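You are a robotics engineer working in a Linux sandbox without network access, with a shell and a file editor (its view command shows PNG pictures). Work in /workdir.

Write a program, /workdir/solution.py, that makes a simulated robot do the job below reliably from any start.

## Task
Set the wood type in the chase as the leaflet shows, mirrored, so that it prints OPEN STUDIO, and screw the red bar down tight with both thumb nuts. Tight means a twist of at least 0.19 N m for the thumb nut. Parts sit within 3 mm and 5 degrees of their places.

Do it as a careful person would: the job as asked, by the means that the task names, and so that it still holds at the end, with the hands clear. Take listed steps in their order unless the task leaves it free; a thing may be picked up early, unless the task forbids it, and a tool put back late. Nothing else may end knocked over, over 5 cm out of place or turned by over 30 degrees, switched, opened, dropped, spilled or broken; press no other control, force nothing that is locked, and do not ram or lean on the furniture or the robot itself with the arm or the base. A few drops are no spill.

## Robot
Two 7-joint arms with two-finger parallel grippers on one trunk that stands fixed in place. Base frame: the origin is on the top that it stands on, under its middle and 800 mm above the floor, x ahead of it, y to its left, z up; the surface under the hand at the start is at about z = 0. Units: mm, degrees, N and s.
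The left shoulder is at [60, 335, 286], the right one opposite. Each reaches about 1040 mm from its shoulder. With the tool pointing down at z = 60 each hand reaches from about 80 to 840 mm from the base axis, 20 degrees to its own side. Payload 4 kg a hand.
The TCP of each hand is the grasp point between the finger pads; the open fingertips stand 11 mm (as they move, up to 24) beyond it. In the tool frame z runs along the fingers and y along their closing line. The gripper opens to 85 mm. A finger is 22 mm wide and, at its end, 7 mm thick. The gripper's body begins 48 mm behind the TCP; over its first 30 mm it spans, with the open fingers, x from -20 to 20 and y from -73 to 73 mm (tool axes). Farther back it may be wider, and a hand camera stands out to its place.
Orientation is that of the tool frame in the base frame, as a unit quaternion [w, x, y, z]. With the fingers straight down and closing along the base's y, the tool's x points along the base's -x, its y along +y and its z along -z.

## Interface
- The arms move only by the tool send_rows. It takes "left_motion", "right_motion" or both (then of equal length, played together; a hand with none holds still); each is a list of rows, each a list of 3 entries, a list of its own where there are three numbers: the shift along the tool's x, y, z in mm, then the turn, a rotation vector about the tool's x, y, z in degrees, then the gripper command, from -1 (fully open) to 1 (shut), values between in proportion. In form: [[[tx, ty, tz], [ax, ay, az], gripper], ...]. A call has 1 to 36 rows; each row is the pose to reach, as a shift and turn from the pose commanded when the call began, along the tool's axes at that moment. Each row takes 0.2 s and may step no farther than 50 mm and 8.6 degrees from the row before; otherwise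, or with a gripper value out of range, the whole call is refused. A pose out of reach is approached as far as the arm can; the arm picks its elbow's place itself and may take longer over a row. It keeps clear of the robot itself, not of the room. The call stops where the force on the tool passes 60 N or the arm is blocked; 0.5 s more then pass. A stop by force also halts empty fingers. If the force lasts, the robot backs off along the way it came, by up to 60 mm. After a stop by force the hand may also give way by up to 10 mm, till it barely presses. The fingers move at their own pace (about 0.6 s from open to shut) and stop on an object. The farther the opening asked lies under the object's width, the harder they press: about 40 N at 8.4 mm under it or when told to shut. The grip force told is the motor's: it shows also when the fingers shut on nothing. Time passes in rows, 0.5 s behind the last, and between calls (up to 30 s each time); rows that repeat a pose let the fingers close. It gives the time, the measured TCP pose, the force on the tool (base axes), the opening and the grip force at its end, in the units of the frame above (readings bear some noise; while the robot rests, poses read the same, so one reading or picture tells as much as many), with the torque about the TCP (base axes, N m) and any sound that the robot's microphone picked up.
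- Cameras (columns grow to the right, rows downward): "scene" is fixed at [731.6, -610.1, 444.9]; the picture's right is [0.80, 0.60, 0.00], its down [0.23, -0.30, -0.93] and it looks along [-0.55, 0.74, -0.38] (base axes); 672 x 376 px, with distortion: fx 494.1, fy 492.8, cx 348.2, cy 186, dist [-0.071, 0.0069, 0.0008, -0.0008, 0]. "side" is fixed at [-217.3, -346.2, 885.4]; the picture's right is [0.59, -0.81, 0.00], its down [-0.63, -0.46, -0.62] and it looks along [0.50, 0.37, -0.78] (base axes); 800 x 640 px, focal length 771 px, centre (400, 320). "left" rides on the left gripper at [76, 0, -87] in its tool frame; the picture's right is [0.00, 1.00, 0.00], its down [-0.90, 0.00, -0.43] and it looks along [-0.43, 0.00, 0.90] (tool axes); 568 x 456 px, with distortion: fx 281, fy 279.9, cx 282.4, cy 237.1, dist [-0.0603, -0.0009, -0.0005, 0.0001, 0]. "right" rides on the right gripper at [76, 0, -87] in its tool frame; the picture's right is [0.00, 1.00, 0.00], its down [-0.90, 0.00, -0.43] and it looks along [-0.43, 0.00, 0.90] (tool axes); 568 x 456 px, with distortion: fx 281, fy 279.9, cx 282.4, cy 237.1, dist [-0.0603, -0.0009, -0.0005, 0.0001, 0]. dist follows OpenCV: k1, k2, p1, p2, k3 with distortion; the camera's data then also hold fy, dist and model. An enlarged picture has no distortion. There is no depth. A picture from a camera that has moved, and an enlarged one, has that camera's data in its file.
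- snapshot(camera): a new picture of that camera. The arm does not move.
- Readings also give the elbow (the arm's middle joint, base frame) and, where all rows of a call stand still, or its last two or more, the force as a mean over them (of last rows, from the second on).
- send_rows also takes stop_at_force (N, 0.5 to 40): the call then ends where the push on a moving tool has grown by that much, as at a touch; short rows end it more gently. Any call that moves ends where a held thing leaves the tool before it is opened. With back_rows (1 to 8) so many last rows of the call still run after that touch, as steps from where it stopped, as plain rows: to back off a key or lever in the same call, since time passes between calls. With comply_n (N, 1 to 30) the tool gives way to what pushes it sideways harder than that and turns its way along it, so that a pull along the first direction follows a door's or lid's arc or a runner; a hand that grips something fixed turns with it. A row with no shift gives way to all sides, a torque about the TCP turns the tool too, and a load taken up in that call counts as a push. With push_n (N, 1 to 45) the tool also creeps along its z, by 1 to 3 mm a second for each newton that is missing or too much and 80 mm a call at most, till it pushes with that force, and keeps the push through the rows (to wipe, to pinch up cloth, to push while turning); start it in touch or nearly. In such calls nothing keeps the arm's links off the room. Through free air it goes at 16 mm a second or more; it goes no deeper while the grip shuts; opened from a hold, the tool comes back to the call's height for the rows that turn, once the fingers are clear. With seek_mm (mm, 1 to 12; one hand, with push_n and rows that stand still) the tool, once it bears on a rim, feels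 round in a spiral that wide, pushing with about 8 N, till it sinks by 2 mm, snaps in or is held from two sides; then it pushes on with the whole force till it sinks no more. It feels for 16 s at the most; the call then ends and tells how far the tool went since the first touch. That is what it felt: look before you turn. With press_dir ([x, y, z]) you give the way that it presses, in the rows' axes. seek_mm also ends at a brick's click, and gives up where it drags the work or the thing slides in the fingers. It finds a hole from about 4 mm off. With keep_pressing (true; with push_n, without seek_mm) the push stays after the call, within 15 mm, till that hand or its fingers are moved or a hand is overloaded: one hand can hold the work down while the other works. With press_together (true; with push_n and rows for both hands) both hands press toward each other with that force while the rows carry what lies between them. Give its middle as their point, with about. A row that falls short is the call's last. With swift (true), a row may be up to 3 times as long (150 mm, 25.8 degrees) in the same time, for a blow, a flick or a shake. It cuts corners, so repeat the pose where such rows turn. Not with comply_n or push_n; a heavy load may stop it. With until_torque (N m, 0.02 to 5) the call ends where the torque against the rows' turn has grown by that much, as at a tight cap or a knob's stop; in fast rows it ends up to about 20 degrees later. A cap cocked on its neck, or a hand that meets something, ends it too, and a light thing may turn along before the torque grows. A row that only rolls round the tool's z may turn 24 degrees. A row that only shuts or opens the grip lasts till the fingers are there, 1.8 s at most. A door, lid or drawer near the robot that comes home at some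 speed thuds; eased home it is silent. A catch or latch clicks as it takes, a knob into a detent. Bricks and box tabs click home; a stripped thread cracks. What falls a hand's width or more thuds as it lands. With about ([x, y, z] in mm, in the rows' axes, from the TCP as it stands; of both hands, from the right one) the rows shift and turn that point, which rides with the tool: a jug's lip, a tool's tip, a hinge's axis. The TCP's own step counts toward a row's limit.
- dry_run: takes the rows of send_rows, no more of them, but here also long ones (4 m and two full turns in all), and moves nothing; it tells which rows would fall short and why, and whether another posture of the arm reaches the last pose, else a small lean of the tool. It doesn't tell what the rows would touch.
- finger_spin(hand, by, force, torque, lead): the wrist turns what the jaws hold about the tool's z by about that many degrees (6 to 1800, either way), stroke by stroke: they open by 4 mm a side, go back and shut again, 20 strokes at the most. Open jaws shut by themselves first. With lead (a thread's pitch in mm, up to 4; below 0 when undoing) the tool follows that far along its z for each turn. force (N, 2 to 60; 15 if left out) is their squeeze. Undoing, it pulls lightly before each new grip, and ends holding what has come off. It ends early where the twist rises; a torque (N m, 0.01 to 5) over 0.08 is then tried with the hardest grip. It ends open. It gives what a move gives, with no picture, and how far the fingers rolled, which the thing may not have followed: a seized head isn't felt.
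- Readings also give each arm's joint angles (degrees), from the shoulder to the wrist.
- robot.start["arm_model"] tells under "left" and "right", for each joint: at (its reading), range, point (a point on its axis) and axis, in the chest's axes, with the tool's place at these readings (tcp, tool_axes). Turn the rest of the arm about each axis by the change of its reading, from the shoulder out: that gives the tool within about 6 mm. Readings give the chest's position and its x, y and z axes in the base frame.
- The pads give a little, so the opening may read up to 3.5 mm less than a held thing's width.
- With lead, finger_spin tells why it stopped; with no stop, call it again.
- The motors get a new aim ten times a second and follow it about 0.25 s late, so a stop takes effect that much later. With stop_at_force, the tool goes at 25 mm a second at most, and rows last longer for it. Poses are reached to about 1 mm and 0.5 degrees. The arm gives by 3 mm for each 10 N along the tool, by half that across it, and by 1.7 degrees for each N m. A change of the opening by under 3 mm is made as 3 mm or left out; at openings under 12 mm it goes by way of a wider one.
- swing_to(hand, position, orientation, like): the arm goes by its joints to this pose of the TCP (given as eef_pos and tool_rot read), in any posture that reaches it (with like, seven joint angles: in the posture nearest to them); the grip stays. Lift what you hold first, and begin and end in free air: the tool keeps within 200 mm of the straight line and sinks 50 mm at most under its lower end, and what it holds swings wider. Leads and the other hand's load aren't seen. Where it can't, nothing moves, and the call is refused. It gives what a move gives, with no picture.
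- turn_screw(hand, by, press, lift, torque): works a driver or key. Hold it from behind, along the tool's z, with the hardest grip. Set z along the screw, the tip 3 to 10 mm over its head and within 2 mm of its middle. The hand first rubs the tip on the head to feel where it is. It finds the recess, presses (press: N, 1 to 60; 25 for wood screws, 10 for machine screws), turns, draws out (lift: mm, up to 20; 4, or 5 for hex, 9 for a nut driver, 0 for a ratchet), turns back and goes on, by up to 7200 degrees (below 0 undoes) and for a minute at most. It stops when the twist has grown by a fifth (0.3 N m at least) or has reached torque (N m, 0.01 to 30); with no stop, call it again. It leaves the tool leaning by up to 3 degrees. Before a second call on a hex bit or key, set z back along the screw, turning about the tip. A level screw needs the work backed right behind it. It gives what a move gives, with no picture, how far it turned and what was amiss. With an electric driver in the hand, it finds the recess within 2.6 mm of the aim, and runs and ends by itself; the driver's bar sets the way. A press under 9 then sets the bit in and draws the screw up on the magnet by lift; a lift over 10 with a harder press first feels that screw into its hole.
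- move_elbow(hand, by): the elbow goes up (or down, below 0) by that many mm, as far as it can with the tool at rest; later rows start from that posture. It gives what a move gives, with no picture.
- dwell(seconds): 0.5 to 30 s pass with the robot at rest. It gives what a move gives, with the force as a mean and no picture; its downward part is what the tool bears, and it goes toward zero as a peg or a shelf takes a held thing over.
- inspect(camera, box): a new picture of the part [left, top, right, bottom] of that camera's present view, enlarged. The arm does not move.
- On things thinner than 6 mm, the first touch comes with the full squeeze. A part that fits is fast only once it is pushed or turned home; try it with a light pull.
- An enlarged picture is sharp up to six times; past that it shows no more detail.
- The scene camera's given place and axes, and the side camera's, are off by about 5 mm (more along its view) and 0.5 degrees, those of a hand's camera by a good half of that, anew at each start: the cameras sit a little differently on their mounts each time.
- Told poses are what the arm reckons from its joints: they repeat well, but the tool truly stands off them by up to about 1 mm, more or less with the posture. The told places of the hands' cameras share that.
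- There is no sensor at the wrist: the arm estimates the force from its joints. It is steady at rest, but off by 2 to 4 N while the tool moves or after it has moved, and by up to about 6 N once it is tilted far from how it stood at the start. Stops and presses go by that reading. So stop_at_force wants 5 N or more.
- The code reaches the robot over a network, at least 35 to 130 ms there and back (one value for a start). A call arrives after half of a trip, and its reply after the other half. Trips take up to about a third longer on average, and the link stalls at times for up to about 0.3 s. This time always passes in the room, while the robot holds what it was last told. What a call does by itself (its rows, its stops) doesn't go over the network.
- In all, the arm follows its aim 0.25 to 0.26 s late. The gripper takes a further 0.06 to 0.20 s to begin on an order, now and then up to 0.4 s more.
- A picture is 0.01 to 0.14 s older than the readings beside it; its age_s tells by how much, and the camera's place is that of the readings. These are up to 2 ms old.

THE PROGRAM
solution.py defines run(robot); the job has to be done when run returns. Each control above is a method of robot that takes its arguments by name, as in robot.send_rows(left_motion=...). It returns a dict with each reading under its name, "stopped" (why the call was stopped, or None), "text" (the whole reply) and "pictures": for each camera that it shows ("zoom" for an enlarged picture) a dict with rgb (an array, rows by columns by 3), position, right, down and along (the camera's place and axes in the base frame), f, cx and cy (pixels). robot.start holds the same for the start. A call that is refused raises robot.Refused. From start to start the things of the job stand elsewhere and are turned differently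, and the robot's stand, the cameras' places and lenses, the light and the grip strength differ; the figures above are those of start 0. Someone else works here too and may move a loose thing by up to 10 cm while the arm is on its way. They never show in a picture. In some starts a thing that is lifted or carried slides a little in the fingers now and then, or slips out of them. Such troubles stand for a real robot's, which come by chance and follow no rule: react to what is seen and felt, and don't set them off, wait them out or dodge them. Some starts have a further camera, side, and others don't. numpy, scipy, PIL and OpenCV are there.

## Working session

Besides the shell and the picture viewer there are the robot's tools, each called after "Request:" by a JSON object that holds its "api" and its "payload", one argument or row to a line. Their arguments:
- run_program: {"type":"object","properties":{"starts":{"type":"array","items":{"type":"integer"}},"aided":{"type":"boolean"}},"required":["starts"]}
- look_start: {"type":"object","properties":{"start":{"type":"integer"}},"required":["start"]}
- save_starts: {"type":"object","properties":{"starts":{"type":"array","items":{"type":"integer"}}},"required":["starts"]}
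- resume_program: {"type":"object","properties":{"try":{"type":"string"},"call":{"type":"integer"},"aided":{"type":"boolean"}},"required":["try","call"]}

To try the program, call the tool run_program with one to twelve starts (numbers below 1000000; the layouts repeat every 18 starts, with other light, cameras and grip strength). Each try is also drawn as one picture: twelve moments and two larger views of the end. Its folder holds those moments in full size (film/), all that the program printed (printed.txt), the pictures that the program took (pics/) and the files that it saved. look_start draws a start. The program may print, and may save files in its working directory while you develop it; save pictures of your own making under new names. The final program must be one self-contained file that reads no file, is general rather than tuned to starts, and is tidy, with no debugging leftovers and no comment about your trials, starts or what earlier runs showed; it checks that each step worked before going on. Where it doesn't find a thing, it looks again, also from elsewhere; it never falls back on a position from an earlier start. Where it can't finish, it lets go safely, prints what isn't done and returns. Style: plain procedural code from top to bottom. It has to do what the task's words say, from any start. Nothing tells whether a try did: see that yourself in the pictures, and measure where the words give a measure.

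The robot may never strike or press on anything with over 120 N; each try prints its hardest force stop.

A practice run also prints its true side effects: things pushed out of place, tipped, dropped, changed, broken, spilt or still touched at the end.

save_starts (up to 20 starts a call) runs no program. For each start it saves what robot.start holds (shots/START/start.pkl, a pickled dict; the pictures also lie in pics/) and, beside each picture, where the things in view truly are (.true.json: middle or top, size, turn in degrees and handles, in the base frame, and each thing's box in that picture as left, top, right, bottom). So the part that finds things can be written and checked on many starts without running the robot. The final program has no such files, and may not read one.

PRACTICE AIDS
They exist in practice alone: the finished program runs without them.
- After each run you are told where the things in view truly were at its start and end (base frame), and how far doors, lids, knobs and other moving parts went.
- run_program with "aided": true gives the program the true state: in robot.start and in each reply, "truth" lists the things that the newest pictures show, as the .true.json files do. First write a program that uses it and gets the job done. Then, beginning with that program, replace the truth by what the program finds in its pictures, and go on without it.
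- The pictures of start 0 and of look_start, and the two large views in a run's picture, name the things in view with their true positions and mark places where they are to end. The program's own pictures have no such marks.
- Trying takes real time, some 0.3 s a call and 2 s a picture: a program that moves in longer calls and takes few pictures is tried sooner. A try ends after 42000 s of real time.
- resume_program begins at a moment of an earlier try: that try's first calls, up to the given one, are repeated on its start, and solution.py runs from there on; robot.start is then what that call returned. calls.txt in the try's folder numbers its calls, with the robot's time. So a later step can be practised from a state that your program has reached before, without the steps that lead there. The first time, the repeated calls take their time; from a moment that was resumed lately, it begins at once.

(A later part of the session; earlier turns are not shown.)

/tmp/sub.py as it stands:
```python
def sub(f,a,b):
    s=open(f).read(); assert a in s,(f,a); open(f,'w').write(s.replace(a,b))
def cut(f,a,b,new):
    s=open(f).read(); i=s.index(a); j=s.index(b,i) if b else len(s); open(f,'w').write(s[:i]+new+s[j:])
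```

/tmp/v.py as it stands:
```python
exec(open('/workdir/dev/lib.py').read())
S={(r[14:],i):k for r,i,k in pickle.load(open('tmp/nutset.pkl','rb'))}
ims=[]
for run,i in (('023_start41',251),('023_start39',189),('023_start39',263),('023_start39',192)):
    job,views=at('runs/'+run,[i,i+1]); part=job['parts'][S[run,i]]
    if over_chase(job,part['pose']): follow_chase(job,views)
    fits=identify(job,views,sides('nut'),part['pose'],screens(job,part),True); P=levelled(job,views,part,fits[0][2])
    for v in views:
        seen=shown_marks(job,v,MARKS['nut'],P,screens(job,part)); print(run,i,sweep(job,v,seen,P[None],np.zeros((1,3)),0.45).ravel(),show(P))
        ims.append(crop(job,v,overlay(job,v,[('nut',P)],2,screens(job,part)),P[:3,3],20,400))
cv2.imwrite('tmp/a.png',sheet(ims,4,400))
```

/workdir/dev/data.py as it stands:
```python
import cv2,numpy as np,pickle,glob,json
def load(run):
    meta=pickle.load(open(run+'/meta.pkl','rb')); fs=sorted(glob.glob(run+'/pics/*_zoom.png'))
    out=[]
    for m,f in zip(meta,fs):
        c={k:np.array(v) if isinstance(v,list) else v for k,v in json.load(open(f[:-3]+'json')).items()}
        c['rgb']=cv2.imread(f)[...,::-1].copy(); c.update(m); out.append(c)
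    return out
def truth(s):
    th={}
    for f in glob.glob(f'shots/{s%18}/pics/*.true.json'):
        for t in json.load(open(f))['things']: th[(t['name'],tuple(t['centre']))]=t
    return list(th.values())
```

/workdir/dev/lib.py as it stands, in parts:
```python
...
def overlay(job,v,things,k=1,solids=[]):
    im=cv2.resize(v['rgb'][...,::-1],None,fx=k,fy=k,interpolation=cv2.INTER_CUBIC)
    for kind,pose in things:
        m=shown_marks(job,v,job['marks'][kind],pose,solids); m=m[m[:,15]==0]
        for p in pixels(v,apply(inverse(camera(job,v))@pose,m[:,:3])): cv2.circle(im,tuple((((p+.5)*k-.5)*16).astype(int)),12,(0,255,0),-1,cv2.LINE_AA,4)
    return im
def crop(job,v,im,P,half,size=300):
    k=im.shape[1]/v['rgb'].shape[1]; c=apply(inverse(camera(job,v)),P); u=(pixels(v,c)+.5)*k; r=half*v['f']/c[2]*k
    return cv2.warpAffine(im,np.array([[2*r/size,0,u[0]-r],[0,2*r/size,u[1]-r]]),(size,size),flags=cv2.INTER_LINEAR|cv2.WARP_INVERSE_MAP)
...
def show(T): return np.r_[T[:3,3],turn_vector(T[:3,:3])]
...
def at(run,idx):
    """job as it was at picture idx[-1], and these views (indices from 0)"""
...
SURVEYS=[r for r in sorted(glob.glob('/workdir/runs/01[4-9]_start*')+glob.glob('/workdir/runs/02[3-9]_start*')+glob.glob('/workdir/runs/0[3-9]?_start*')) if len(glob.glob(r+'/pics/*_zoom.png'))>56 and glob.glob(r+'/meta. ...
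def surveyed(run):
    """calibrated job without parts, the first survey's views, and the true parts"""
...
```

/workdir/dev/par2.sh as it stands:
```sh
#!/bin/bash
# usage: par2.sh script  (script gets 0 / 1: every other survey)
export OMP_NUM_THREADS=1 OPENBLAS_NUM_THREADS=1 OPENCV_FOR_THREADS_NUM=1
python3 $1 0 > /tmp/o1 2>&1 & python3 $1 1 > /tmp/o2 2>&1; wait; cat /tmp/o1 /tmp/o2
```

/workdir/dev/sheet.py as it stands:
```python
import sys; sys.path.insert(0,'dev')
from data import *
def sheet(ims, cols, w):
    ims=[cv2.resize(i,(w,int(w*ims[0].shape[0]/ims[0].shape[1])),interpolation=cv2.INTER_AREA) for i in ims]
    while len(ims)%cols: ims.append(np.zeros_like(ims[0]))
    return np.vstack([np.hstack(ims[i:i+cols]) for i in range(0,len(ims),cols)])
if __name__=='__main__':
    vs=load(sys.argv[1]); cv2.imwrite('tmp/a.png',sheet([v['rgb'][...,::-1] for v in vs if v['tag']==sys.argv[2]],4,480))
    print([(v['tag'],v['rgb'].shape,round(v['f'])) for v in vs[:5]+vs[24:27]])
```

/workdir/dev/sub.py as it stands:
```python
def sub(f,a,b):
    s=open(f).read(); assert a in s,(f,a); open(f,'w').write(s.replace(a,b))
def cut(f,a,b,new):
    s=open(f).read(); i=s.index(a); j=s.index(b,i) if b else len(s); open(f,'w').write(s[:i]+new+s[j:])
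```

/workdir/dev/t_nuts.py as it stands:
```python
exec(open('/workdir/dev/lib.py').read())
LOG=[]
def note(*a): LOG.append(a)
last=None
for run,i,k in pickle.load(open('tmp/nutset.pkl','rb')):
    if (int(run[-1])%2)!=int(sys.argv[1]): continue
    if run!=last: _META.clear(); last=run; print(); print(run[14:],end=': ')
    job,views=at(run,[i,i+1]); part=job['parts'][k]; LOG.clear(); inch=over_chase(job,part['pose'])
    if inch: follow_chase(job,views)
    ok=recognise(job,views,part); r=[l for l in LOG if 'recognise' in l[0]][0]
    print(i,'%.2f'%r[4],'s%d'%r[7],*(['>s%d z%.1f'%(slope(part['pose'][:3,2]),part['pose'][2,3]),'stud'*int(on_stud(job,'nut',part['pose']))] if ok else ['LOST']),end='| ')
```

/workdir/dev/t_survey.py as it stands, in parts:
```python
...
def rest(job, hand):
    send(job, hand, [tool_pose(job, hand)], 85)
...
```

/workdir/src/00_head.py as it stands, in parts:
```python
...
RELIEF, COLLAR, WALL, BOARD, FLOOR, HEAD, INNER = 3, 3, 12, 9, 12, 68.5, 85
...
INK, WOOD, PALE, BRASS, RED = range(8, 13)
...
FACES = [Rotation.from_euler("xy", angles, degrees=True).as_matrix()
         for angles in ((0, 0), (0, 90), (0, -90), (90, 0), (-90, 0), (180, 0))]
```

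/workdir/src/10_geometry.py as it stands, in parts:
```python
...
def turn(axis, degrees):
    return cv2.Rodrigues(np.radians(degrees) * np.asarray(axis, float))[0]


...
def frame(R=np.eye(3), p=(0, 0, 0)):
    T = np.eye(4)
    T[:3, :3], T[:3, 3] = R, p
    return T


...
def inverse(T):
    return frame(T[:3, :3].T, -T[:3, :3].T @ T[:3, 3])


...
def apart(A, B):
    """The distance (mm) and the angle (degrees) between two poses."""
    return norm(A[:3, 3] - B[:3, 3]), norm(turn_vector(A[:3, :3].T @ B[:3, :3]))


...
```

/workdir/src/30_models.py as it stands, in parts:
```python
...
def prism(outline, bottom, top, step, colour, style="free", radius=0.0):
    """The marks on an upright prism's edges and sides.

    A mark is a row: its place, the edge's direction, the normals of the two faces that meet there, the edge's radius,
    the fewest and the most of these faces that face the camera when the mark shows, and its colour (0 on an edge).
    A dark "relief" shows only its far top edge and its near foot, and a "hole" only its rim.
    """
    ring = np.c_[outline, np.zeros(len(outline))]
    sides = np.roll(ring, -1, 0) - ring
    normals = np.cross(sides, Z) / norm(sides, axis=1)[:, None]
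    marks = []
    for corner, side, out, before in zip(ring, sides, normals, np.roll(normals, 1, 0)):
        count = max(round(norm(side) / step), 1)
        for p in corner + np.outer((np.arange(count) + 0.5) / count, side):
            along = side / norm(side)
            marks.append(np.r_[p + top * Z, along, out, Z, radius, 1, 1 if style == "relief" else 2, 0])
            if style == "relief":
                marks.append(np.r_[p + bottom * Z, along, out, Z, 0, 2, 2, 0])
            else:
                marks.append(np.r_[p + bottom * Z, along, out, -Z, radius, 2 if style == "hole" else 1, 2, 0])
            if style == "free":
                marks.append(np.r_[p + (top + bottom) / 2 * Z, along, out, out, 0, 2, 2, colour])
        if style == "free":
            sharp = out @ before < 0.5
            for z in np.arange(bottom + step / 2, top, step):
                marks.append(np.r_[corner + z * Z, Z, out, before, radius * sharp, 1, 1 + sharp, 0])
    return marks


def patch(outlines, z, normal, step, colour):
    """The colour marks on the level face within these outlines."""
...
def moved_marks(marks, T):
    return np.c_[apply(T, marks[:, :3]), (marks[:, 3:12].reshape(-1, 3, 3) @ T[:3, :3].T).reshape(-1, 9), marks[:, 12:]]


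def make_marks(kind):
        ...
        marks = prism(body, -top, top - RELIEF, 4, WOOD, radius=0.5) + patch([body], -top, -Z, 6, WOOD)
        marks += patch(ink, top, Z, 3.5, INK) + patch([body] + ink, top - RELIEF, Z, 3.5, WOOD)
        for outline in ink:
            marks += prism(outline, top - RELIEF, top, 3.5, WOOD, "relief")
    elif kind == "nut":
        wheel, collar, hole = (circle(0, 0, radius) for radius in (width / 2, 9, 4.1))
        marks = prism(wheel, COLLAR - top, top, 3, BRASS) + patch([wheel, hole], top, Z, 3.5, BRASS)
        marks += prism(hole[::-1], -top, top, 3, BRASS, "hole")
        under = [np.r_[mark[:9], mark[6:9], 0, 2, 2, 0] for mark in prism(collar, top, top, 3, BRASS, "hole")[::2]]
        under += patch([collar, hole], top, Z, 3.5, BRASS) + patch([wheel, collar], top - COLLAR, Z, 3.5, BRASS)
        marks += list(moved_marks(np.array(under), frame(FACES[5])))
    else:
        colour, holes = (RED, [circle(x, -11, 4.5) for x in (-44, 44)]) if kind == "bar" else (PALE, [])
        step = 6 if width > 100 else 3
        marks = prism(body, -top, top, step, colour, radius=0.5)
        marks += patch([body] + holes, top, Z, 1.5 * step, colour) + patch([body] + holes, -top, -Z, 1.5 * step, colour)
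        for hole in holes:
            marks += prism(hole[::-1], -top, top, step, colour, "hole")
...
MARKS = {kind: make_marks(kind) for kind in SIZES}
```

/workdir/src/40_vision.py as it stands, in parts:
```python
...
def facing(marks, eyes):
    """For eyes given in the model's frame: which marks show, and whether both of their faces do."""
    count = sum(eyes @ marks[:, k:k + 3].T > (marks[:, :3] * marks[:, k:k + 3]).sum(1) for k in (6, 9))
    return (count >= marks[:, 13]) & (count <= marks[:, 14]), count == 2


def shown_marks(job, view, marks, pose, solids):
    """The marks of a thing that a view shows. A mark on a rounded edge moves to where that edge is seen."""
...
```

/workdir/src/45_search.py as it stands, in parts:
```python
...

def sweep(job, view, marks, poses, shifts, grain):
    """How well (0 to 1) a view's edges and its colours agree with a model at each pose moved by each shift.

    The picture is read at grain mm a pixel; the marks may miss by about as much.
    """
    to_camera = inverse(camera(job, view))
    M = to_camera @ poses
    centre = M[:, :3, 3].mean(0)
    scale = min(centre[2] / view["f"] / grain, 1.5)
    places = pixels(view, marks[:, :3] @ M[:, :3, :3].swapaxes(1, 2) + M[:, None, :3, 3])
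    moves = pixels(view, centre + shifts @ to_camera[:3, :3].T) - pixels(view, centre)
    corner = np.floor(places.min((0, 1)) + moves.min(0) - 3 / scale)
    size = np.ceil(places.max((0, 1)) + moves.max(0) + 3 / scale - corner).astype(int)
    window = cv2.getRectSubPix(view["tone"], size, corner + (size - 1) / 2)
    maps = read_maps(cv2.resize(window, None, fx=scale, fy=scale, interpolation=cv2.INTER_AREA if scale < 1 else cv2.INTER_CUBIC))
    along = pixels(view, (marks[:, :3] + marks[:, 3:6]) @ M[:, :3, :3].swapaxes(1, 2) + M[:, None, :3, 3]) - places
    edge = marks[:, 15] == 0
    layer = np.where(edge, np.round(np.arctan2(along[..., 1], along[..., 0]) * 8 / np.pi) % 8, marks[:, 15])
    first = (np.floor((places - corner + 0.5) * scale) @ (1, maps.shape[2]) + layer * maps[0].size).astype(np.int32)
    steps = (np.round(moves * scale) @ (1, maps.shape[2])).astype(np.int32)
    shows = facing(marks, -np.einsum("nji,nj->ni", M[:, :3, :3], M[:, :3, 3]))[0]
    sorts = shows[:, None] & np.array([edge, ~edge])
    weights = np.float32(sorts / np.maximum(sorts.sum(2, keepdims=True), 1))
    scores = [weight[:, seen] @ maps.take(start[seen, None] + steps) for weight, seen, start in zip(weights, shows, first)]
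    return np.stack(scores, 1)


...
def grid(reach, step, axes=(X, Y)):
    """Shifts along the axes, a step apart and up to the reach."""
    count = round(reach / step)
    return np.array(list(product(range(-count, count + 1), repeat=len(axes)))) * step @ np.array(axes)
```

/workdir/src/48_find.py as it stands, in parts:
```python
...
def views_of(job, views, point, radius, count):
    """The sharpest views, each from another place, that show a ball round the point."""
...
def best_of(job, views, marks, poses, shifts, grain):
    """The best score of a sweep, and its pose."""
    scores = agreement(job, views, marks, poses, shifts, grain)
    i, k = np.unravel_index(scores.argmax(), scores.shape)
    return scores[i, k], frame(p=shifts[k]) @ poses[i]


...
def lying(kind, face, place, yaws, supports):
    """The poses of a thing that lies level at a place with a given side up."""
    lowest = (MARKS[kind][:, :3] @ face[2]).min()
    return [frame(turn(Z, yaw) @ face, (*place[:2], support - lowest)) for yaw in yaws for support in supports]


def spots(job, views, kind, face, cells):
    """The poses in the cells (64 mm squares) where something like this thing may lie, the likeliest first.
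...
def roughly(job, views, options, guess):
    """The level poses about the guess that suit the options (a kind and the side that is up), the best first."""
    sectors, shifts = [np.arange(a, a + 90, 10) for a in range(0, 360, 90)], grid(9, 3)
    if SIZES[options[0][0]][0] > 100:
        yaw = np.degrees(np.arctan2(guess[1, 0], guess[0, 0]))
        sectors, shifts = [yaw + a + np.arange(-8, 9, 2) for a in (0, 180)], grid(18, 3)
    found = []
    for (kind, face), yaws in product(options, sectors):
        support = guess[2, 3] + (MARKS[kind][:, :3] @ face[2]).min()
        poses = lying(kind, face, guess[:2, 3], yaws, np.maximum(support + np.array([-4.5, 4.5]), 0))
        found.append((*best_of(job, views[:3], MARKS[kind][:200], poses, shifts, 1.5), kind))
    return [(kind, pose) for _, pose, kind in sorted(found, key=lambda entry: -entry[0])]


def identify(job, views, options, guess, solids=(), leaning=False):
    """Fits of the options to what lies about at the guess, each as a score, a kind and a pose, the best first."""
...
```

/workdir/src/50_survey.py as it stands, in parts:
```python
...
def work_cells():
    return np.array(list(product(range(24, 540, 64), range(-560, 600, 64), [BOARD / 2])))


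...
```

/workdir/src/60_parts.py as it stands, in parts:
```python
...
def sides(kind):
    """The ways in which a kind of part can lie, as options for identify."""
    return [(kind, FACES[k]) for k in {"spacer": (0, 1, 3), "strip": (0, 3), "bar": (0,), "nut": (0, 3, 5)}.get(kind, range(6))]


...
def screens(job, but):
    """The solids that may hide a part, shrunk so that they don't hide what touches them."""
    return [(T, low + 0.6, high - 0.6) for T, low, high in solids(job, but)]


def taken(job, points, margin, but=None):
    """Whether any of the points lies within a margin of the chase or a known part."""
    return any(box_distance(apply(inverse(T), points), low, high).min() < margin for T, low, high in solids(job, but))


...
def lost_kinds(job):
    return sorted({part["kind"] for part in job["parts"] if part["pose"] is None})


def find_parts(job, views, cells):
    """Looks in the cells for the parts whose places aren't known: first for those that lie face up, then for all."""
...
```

View /workdir/tmp/a.png

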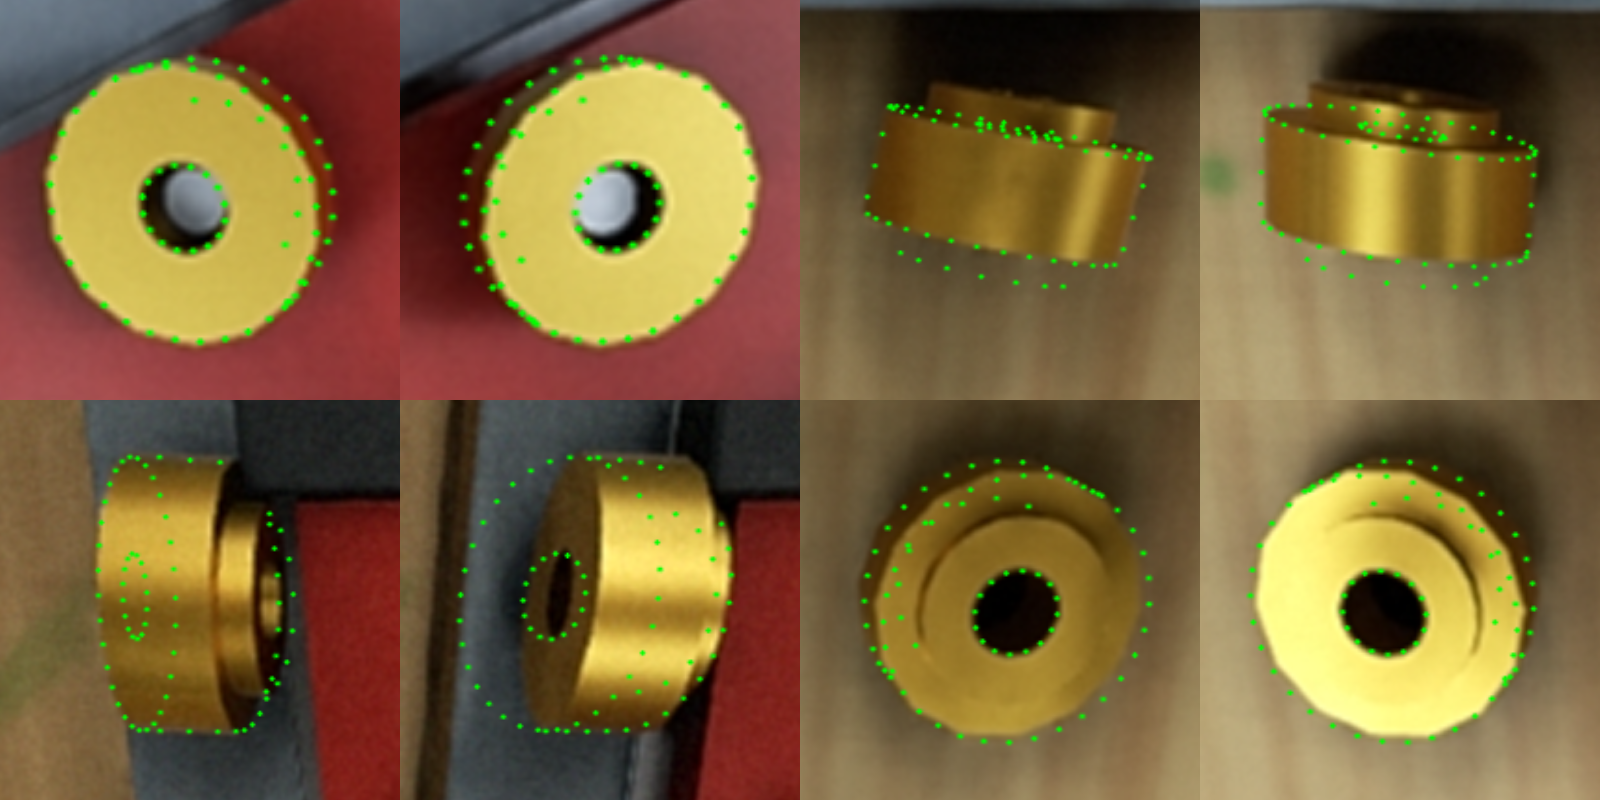

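```bash
cd /workdir && python3 - <<'E'
import sys; sys.path.insert(0,'dev')
from sub import *
sub('src/30_models.py','''        under = [np.r_[mark[:9], mark[6:9], 0, 2, 2, 0] for mark in prism(collar, top, top, 3, BRASS, "hole")[::2]]
''','''        rim = prism(collar, top, top, 2, BRASS, "hole")[::2]
        under = [np.r_[mark[:9], 0.6 * mark[6:9] + 0.8 * Z, 0, 2, 2, 0] for mark in rim]
''')
sub('src/48_find.py','''    for (kind, face), yaws in product(options, sectors):
        support = guess[2, 3] + (MARKS[kind][:, :3] @ face[2]).min()
        poses = lying(kind, face, guess[:2, 3], yaws, np.maximum(support + np.array([-4.5, 4.5]), 0))
        found.append((*best_of(job, views[:3], MARKS[kind][:200], poses, shifts, 1.5), kind))
''','''    for kind, face in options:
        support = guess[2, 3] + (MARKS[kind][:, :3] @ face[2]).min()
        for yaws in [[0]] if kind == "nut" and abs(face[2, 2]) > 0.5 else sectors:
            poses = lying(kind, face, guess[:2, 3], yaws, np.maximum(support + np.array([-4.5, 4.5]), 0))
            found.append((*best_of(job, views[:3], MARKS[kind][:200], poses, shifts, 1.5), kind))
''')
sub('src/48_find.py','for a in range(0, 360, 90)], grid(9, 3)','for a in range(0, 360, 90)], grid(12, 3)')
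E
time dev/par2.sh dev/t_nuts.py | sed 's/ s0 >s0//g'; python3 /tmp/v.py
```

```text
018_start40: 168 0.82 z15.5 | 171 0.80 s10 >s0 z6.5 | 175 0.76 z31.1 stud| 178 0.81 s13 >s0 z29.5 stud| 183 0.80 z28.1 stud| 225 0.82 s2 >s0 z15.5 | 229 0.80 s18 >s0 z31.3 stud| 232 0.84 s19 >s0 z28.5 stud| 235 0.80 s2 >s0 z27.9 stud| 
023_start36: 276 0.82 s2 >s0 z15.5 | 280 0.78 z32.1 stud| 283 0.84 s18 >s0 z28.9 stud| 286 0.84 s18 >s0 z28.0 stud| 288 0.87 z15.5 | 292 0.82 s1 >s0 z32.2 stud| 295 0.84 s19 >s0 z29.1 stud| 296 0.85 s14 >s0 z29.3 stud| 297 0.84 s14 >s0 z29.2 stud| 329 0.80 s3 >s2 z27.8 | 364 0.79 z29.8 | 368 0.87 s2 >s1 z28.8 | 
023_start42: 147 0.81 z15.5 | 151 0.83 s18 >s0 z32.2 stud| 154 0.83 s18 >s0 z28.7 stud| 157 0.86 s17 >s0 z28.0 stud| 159 0.84 s20 >s20 z16.2 | 164 0.81 s16 >s0 z32.3 stud| 167 0.79 z29.5 stud| 170 0.85 z28.2 stud| 
017_start7: 171 0.86 s44 >s43 z10.8 | 175 0.85 z15.5 | 180 0.84 s11 >s0 z15.5 | 184 0.82 z32.7 stud| 187 0.80 z29.5 stud| 194 0.81 z27.8 stud| 196 0.85 s1 >s0 z6.5 | 200 0.40 s73 LOST| 
023_start37: 148 0.85 z15.5 | 153 0.80 z30.8 stud| 156 0.82 s15 >s0 z28.2 stud| 159 0.83 s9 >s0 z27.2 stud| 161 0.88 s1 >s0 z6.5 | 165 0.84 z15.5 | 169 0.80 s3 >s0 z32.1 stud| 172 0.82 z29.7 stud| 175 0.81 z28.2 stud| 
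023_start39: 157 0.87 s2 >s0 z15.5 | 162 0.81 s20 >s0 z32.1 stud| 165 0.83 s14 >s0 z29.5 stud| 168 0.81 z27.9 stud| 170 0.83 s3 >s0 z15.5 | 189 0.70 s92 >s90 z13.0 | 192 0.80 s177 >s179 z6.5 | 207 0.78 s180 >s179 z6.5 | 211 0.73 s180 >s179 z15.5 | 215 0.79 s180 >s179 z28.0 | 218 0.81 s177 >s179 z28.3 | 222 0.81 s180 >s179 z28.2 | 226 0.82 s177 >s179 z28.2 | 227 0.79 s180 >s179 z28.2 | 228 0.79 s180 >s179 z28.1 | 231 0.81 s180 >s179 z28.3 | 263 0.61 s90 LOST| 
023_start41: 247 0.84 s17 >s0 z15.5 | 251 0.77 z31.6 stud| 254 0.80 s19 >s0 z28.9 stud| 257 0.85 s18 >s0 z28.1 stud| 259 0.81 s2 >s0 z15.5 | 263 0.80 z32.5 stud| 266 0.79 z28.7 stud| 269 0.81 s19 >s0 z27.9 stud| 023_start41 251 [0.84 0.68] [238.89 -45.09  31.56  -0.    -0.    15.26]
023_start41 251 [0.82 0.69] [238.89 -45.09  31.56  -0.    -0.    15.26]
023_start39 189 [0.48 0.9 ] [291.49 428.62  12.99  88.17  29.65 -43.83]
023_start39 189 [0.46 0.79] [291.49 428.62  12.99  88.17  29.65 -43.83]
023_start39 263 [0.27 0.97] [161.26 173.69   6.61  67.85 -71.47 -71.47]
023_start39 263 [0.46 0.  ] [161.26 173.69   6.61  67.85 -71.47 -71.47]
023_start39 192 [0.74 0.79] [ 290.97  440.86    6.5  -179.99    2.14   -0.  ]
023_start39 192 [0.75 0.84] [ 290.97  440.86    6.5  -179.99    2.14   -0.  ]
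real	0m18.955s
user	0m31.995s
sys	0m0.200s
```

View /workdir/tmp/a.png

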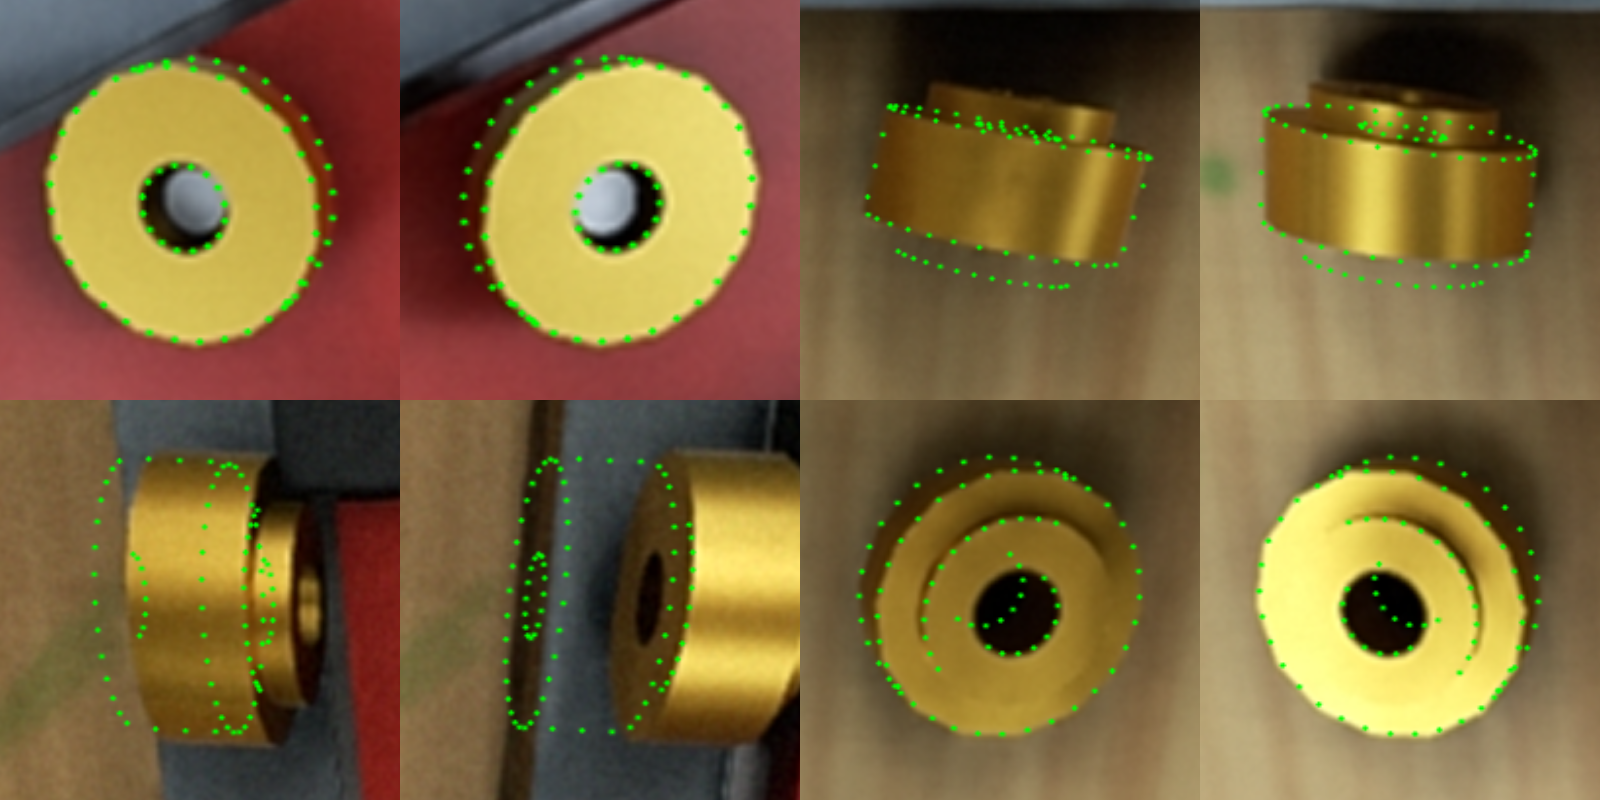

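```bash
cd /workdir && python3 - <<'E'
import sys; sys.path.insert(0,'dev')
from sub import *
cut('src/30_models.py','            along = side / norm(side)\n','        if style == "free":\n            sharp','''            rims = {"free": [(top, out, Z, 1, 2, 0), (bottom, out, -Z, 1, 2, 0), ((top + bottom) / 2, out, out, 2, 2, colour)],
                    "relief": [(top, out, Z, 1, 1, 0), (bottom, out, Z, 2, 2, 0)],
                    "hole": [(top, Z, Z, 2, 2, 0), (bottom, -Z, -Z, 2, 2, 0)],
                    "collar": [(top, out, 0.6 * out + 0.8 * Z, 2, 2, 0)]}[style]
            marks += [np.r_[p + z * Z, side / norm(side), a, b, radius * (not rest[2]), rest] for z, a, b, *rest in rims]
''')
sub('src/30_models.py','''        rim = prism(collar, top, top, 2, BRASS, "hole")[::2]
        under = [np.r_[mark[:9], 0.6 * mark[6:9] + 0.8 * Z, 0, 2, 2, 0] for mark in rim]
        under += patch([collar, hole], top, Z, 3.5, BRASS) + patch([wheel, collar], top - COLLAR, Z, 3.5, BRASS)
        marks += list(moved_marks(np.array(under), frame(FACES[5])))
''','''        under = prism(collar, top, top, 2, BRASS, "collar") + patch([collar, hole], top, Z, 3.5, BRASS)
        marks += list(moved_marks(np.array(under + patch([wheel, collar], top - COLLAR, Z, 3.5, BRASS)), frame(FACES[5])))
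''')
sub('src/30_models.py','''    A dark "relief" shows only its far top edge and its near foot, and a "hole" only its rim.''','''    A dark "relief" shows only its far top edge and its near foot, a "hole" its rims and a "collar" its near top edge.''')
E
cat > /tmp/w.py <<'E'
exec(open('/workdir/dev/lib.py').read())
S={(r[14:],i):k for r,i,k in pickle.load(open('tmp/nutset.pkl','rb'))}
for run,i in (('023_start39',189),('023_start39',263)):
    job,views=at('runs/'+run,[i,i+1]); part=job['parts'][S[run,i]]; print(part['pose'][:3,3],part['pose'][:3,2])
    for k,p in roughly(job,views,sides('nut'),part['pose']): print('  rough',p[:3,3],p[:3,2])
    for s,k,p in identify(job,views,sides('nut'),part['pose'],screens(job,part),True)[:8]: print(round(s,2),p[:3,3],p[:3,2])
E
python3 /tmp/w.py
```

```text
[290.11 428.6    9.95] [-0.13 -0.99  0.08]
  rough [290.11 425.6   14.45] [0.34 0.94 0.  ]
  rough [290.11 428.6   13.  ] [ 0. -1.  0.]
  rough [290.11 425.6   13.  ] [0. 1. 0.]
  rough [290.11 428.6   13.  ] [-0.17 -0.98  0.  ]
  rough [293.11 431.6    6.5 ] [0. 0. 1.]
  rough [293.11 431.6    6.5 ] [ 0. -0. -1.]
0.64 [291.37 428.83  11.74] [-0.17 -0.98 -0.  ]
0.64 [291.41 428.58  11.78] [-0.14 -0.99 -0.01]
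0.63 [292.68 429.6    9.04] [-0.18 -0.98 -0.09]
0.62 [291.32 428.48  11.98] [-0.14 -0.99 -0.  ]
0.62 [290.93 425.44  12.09] [ 0.14  0.99 -0.  ]
0.62 [290.93 425.44  12.1 ] [ 0.14  0.99 -0.  ]
0.59 [290.91 425.23  12.08] [ 0.14  0.99 -0.02]
0.58 [291.04 425.2   12.77] [ 0.14  0.99 -0.02]
[164.42 176.13  18.61] [ 1.   -0.05 -0.04]
  rough [164.42 176.13  23.11] [ 0.94 -0.34  0.  ]
  rough [167.42 176.13  23.11] [-0.98  0.17  0.  ]
  rough [161.42 176.13  14.11] [ 1. -0.  0.]
  rough [167.42 176.13  23.11] [-1.  0.  0.]
  rough [164.42 173.13  14.11] [0. 0. 1.]
  rough [167.42 173.13  14.11] [ 0. -0. -1.]
0.63 [166.01 176.01  23.3 ] [ 1.   -0.07 -0.05]
0.6 [158.61 172.6    8.14] [1.   0.03 0.  ]
0.6 [164.2  176.14  23.05] [ 0.97 -0.09 -0.22]
0.59 [166.9  177.18  27.64] [-1.    0.02 -0.  ]
0.59 [166.9  177.18  27.64] [-1.    0.02 -0.  ]
0.58 [167.79 176.16  24.54] [-0.98 -0.    0.18]
0.58 [167.99 174.75  15.14] [-0.77  0.08  0.63]
0.57 [164.42 176.24  23.2 ] [ 0.98 -0.19  0.  ]
```

```bash
cd /workdir && cat > /tmp/v.py <<'E'
exec(open('/workdir/dev/lib.py').read())
S={(r[14:],i):k for r,i,k in pickle.load(open('tmp/nutset.pkl','rb'))}
ims=[]
for run,i,sg in (('023_start39',189,(0,1,0)),('023_start39',263,(-1,0,0))):
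    job,views=at('runs/'+run,[i,i+1]); part=job['parts'][S[run,i]]
    fits=identify(job,views,sides('nut'),part['pose'],screens(job,part),True); P=[f for f in fits if f[2][:3,2]@sg>0.9][0][2]
    for v in views:
        seen=shown_marks(job,v,MARKS['nut'],P,screens(job,part)); print(run,i,sweep(job,v,seen,P[None],np.zeros((1,3)),0.45).ravel(),show(P))
        ims.append(crop(job,v,overlay(job,v,[('nut',P)],2,screens(job,part)),P[:3,3],20,400))
cv2.imwrite('tmp/a.png',sheet(ims,4,400))
E
python3 /tmp/v.py
```

```text
023_start39 189 [0.61 0.62] [290.93 425.44  12.09   8.42 123.23 123.23]
023_start39 189 [0.62 0.6 ] [290.93 425.44  12.09   8.42 123.23 123.23]
023_start39 263 [0.3  0.75] [166.9  177.18  27.64  68.86 -69.93 -69.93]
023_start39 263 [0.65 0.42] [166.9  177.18  27.64  68.86 -69.93 -69.93]
```

View /workdir/tmp/a.png

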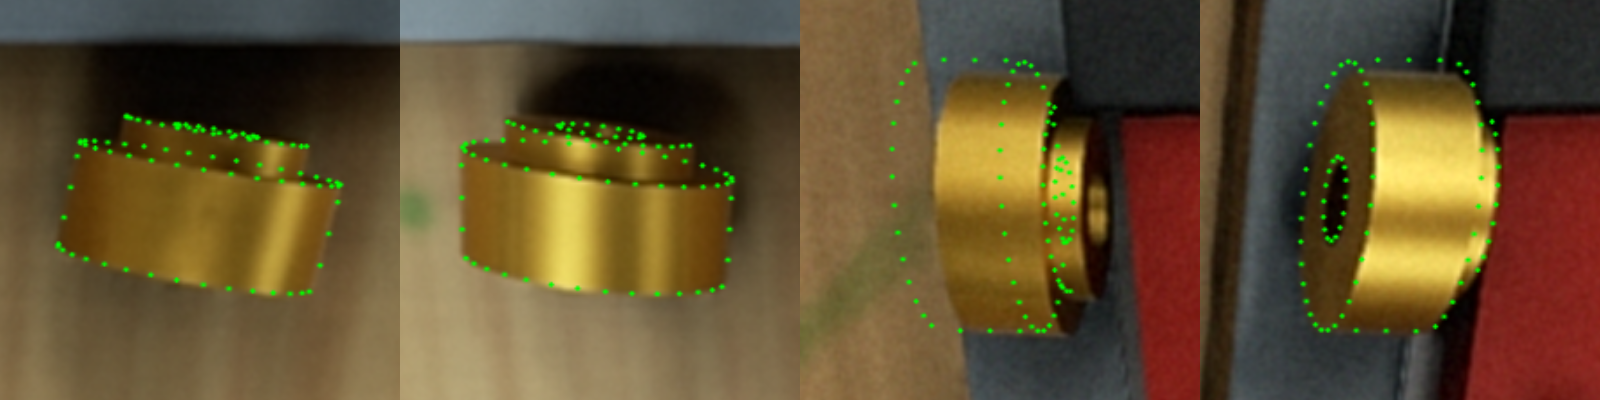

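```bash
cd /workdir && python3 - <<'E'
import sys; sys.path.insert(0,'dev')
from sub import *
sub('src/45_search.py','''    shows = facing(marks, -np.einsum("nji,nj->ni", M[:, :3, :3], M[:, :3, 3]))[0]
    sorts = shows[:, None] & np.array([edge, ~edge])
    weights = np.float32(sorts / np.maximum(sorts.sum(2, keepdims=True), 1))
''','''    eyes = -np.einsum("nji,nj->ni", M[:, :3, :3], M[:, :3, 3])
    shows = facing(marks, eyes)[0]
    sorts = (shows * foreshortening(marks, eyes))[:, None] * np.array([edge, ~edge])
    weights = np.float32(sorts / np.maximum(sorts.sum(2, keepdims=True), 1))
''')
sub('src/45_search.py','''def sweep(''','''def foreshortening(marks, eyes):
    """How large (0 to 1) each mark looks from each eye: the piece of a face that it lies on, or else its edge."""
    rays = eyes[:, None] - marks[:, :3]
    along, square = (np.abs(np.einsum("nki,ki->nk", rays, marks[:, k:k + 3])) / norm(rays, axis=2) for k in (3, 6))
    return np.where((marks[:, 6:9] == marks[:, 9:12]).all(1), square, np.sqrt(1.0001 - along ** 2))


def sweep(''')
E
python3 /tmp/w.py | grep -v rough; time dev/par2.sh dev/t_nuts.py | sed 's/ s0 >s0//g; s/ z[0-9.]* /  /g'
```

```text
[290.11 428.6    9.95] [-0.13 -0.99  0.08]
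0.75 [290.93 425.44  12.08] [ 0.14  0.99 -0.  ]
0.75 [290.91 425.45  12.05] [ 0.14  0.99 -0.  ]
0.74 [290.92 425.24  12.1 ] [ 0.14  0.99 -0.02]
0.72 [291.01 425.18  12.56] [ 0.14  0.99 -0.02]
0.69 [291.67 429.51  11.38] [-0.14 -0.99 -0.09]
0.62 [291.81 429.19  12.06] [-0.17 -0.97 -0.15]
0.6 [291.25 426.85   9.77] [ 0.04 -1.    0.  ]
0.6 [291.87 426.83  11.74] [ 0.04 -1.   -0.  ]
[164.42 176.13  18.61] [ 1.   -0.05 -0.04]
0.72 [167.41 175.98  22.99] [-0.98  0.07  0.2 ]
0.71 [168.91 175.53  21.4 ] [-1.    0.06 -0.  ]
0.71 [168.91 175.52  21.4 ] [-1.    0.06 -0.  ]
0.7 [167.32 176.08  23.4 ] [-0.97  0.03  0.23]
0.7 [165.9  175.71  21.44] [ 1.   -0.06  0.  ]
0.7 [165.9  175.71  21.44] [ 1.   -0.06  0.  ]
0.65 [167.3  175.06  18.1 ] [-0.86  0.13  0.49]
0.64 [165.45 175.    17.9 ] [ 0.99 -0.02 -0.16]

018_start40: 168 0.90  | 171 0.85 s2 >s0  | 175 0.86  stud| 178 0.88  stud| 183 0.88  stud| 225 0.90 s2 >s0  | 229 0.88  stud| 232 0.90  stud| 235 0.89 s4 >s0  stud| 
023_start36: 276 0.89 s4 >s0  | 280 0.87  stud| 283 0.89  stud| 286 0.90  stud| 288 0.91  | 292 0.89  stud| 295 0.89  stud| 296 0.89  stud| 297 0.89  stud| 329 0.89 s2 >s2  | 364 0.35 s0 LOST| 368 0.92 s2 >s1  | 
023_start42: 147 0.90  | 151 0.90  stud| 154 0.91  stud| 157 0.90  stud| 159 0.89  | 164 0.88  stud| 167 0.88  stud| 170 0.89  stud| 
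017_start7: 171 0.87 s44 >s43  | 175 0.90  | 180 0.89  | 184 0.86  stud| 187 0.85  stud| 194 0.89  stud| 196 0.89  | 200 0.20 s122 LOST| 
023_start37: 148 0.90  | 153 0.88  stud| 156 0.89  stud| 159 0.90 s2 >s0  stud| 161 0.90  | 165 0.91  | 169 0.88  stud| 172 0.89  stud| 175 0.90  stud| 
023_start39: 157 0.91  | 162 0.87  stud| 165 0.88  stud| 168 0.89  stud| 170 0.87 s2 >s0  | 189 0.75 s90 >s89  | 192 0.87 s177 >s179  | 207 0.86 s180 >s179  | 211 0.86 s180 >s179  | 215 0.86 s180 >s179  | 218 0.86 s180 >s179  | 222 0.85 s180 >s179  | 226 0.85 s180 >s179  | 227 0.85 s180 >s179  | 228 0.85 s180 >s179  | 231 0.87 s180 >s179  | 263 0.72 s78 >s78  | 
023_start41: 247 0.90  | 251 0.87  stud| 254 0.90  stud| 257 0.89  stud| 259 0.89 s2 >s0  | 263 0.88  stud| 266 0.89  stud| 269 0.89  stud| 
real	0m20.360s
user	0m34.448s
sys	0m0.188s
```

```bash
cd /workdir && python3 - <<'E'
import sys; sys.path.insert(0,'dev')
from sub import *
sub('src/30_models.py','''"collar": [(top, out, 0.6 * out + 0.8 * Z, 2, 2, 0)]}[style]''','''"collar": [(z, out, 0.6 * out + 0.8 * Z, 2, 2, c) for z, c in ((top, 0), ((top + bottom) / 2, colour))]}[style]''')
sub('src/30_models.py','prism(collar, top, top, 2, BRASS, "collar")','prism(collar, top - COLLAR, top, 2, BRASS, "collar")')
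E
cat > dev/t_inv.py <<'E'
exec(open('/workdir/dev/lib.py').read())
LOG=[]
def note(*a): LOG.append(a)
for run in SURVEYS[int(sys.argv[1])::2]:
    job,views,T=surveyed(run); LOG.clear()
    if job['chase'] is None: continue
    t=time.time(); find_parts(job,views,work_cells()); out=[]
    for (_,k,sc,p,sl) in LOG:
        kk,c,y=min(T,key=lambda x:norm(x[1]-p)+5*(x[0]!=k)); e=norm(c-p)
        if sc<0.8 or sl>4 or e>2.5 or kk!=k or k=='strip': out.append('%s %.2f'%(k[:3],sc)+(' <%d'%sl if sl>4 else '')+(' !!%s %.0f'%(kk,e) if e>2.5 or kk!=k else ''))
    print(run[14:],int(run.split('start')[1])%18,'%ds'%(time.time()-t),'|'.join(out),'LOST' if lost_kinds(job) else '',*lost_kinds(job),flush=True)
E
python3 /tmp/w.py | grep -v rough | head -4; time dev/par2.sh dev/t_inv.py
```

```text
[290.11 428.6    9.95] [-0.13 -0.99  0.08]
0.74 [290.95 425.45  11.97] [ 0.14  0.99 -0.  ]
0.73 [290.94 425.44  12.1 ] [ 0.14  0.99 -0.  ]
0.73 [290.94 425.24  11.97] [ 0.14  0.99 -0.02]
014_start7 7 37s str 0.89|S 0.81 <14|P 0.80|nut 0.79 <44|N 0.79 
015_start29 11 35s str 0.94|S 0.76 <12 
016_start21 3 34s str 0.94|D 0.84 <12|E 0.78 <22|T 0.78 
016_start24 6 36s str 0.90|spa 0.82 <36|S 0.79 <15|T 0.75|spa 0.72 <15 !!bar 61 
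016_start27 9 35s str 0.90|spa 0.86 <17|nut 0.84 <20 
016_start30 12 35s str 0.90 
017_start7 7 35s str 0.88|nut 0.80 <44|spa 0.80|S 0.80 <13 
018_start34 16 35s str 0.94|spa 0.83 <20 
018_start38 2 52s str 0.90|T 0.69 
018_start50 14 56s str 0.93|D 0.87 <18|T 0.69 <90 !!spacer 250 
023_start37 1 58s str 0.94|spa 0.84 <15|T 0.62 
023_start41 5 37s str 0.91|spa 0.79 <23 
023_start44 8 37s str 0.91|U 0.88 <16|T 0.85 <23|S 0.84 <24|nut 0.81 <42 
015_start18 0 76s str 0.93|I 0.86 <90|O 0.76 <22 
016_start19 1 35s str 0.93|spa 0.80 <15|T 0.75 
016_start23 5 36s str 0.91|spa 0.80 <23 
016_start26 8 35s str 0.89|U 0.86 <18|S 0.82 <24|nut 0.82 <42|E 0.79|T 0.74 <23 
016_start28 10 35s str 0.88|spa 0.84 <21|nut 0.80 <54 
016_start31 13 36s str 0.90|P 0.83 <20 
018_start33 15 36s str 0.91|spa 0.88 <16|I 0.76 
018_start35 17 57s str 0.94|nut 0.82 <40|T 0.63 <97 !!spacer 291 
018_start40 4 56s str 0.91|spa 0.82 <16|D 0.81 <26|N 0.76 <28|T 0.78 <90 
023_start36 0 80s str 0.93|I 0.89 <90|O 0.77 <22 
023_start39 3 38s str 0.91|D 0.84 <13|E 0.80 <22|T 0.77 
023_start42 6 34s str 0.90|S 0.85 <14|spa 0.83 <31|spa 0.76 <15 !!spacer 4 
real	9m26.953s
user	18m14.775s
sys	0m0.605s
```

```bash
cd /workdir && cat > /tmp/v.py <<'E'
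exec(open('/workdir/dev/lib.py').read())
ims=[]
for run in ('018_start50','018_start35','023_start37','018_start38'):
    job,views,T=surveyed('/workdir/runs/'+run); _,full=at('/workdir/runs/'+run,list(range(len(views))))
    c,y=[(c,y) for k,c,y in T if k=='T'][0]; P=frame(turn(Z,y),c)
    vs=views_of(job,views,c,25,5); f=identify(job,views,[('T',FACES[0])],P,screens(job,None),True)[0]
    rk=[]
    for kind in 'UT':
        tried=[]
        for g in spots(job,views,kind,FACES[0],work_cells()):
            if not taken(job,g[None,:3,3],2) and all(apart(g,S)[0]>14 for S in tried): tried.append(g)
        rk.append([(i,round(apart(g,P)[0])) for i,g in enumerate(tried) if apart(g,P)[0]<20][:2])
    print(run,c,y,len(vs),round(f[0],2),show(inverse(P)@f[2]),rk,[sweep(job,v,shown_marks(job,v,MARKS['T'],f[2],[]),f[2][None],np.zeros((1,3)),.45).ravel().round(2).tolist() for v in vs])
    for v in (vs+vs)[:5]:
        v=full[[i for i,w in enumerate(views) if w is v][0]]
        ims.append(crop(job,v,overlay(job,v,[('T',f[2])],3),c,45,300))
cv2.imwrite('tmp/a.png',sheet(ims,5,300))
E
python3 /tmp/v.py; grep -h "found T" runs/018_start50/printed.txt runs/018_start35/printed.txt runs/023_start37/log.txt
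```

```text
018_start50 [362. 377.  17.] 179.0 5 0.64 [ 0.29 -1.38 -3.38 13.59  0.68 -0.38] [[(21, 2)], [(11, 4)]] [[0.6299999952316284, 0.5299999713897705], [0.7599999904632568, 0.4399999976158142], [0.7599999904632568, 0.10999999940395355], [0.7799999713897705, 0.14000000059604645], [0.7200000286102295, 0.15000000596046448]]
018_start35 [301. 424.  17.] 180.0 5 0.78 [-0.08 -0.67 -0.08 16.22  0.12 -0.32] [[(26, 10)], [(13, 1)]] [[0.8199999928474426, 0.8299999833106995], [0.7699999809265137, 0.7900000214576721], [0.7900000214576721, 0.44999998807907104], [0.6899999976158142, 0.5299999713897705], [0.6800000071525574, 0.30000001192092896]]
023_start37 [384. 463.  12.] -7.0 5 0.62 [-0.21  0.03 -0.57  0.    0.    0.24] [[(54, 9)], [(10, 5)]] [[0.7799999713897705, 0.4699999988079071], [0.7699999809265137, 0.4099999964237213], [0.7099999785423279, 0.23999999463558197], [0.7400000095367432, 0.11999999731779099], [0.6600000262260437, 0.12999999523162842]]
018_start38 [484. 304.  12.] 178.0 5 0.69 [ 0.46  1.57  1.57 -0.    0.   -0.17] [[(12, 6)], [(7, 4)]] [[0.800000011920929, 0.5600000023841858], [0.7699999809265137, 0.5699999928474426], [0.7400000095367432, 0.5], [0.7599999904632568, 0.2800000011920929], [0.7099999785423279, 0.28999999165534973]]
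[110 #57]    found T 0.69 [ 397.13 -534.44   11.89] 90
[118 #58]    found T 0.77 [301.07 424.66  16.9 ] 16
[696 #163]    found T 0.79 [300.95 424.65  16.94] 17
[121 #58]    found T 0.62 [383.79 463.06  11.44] 0
```

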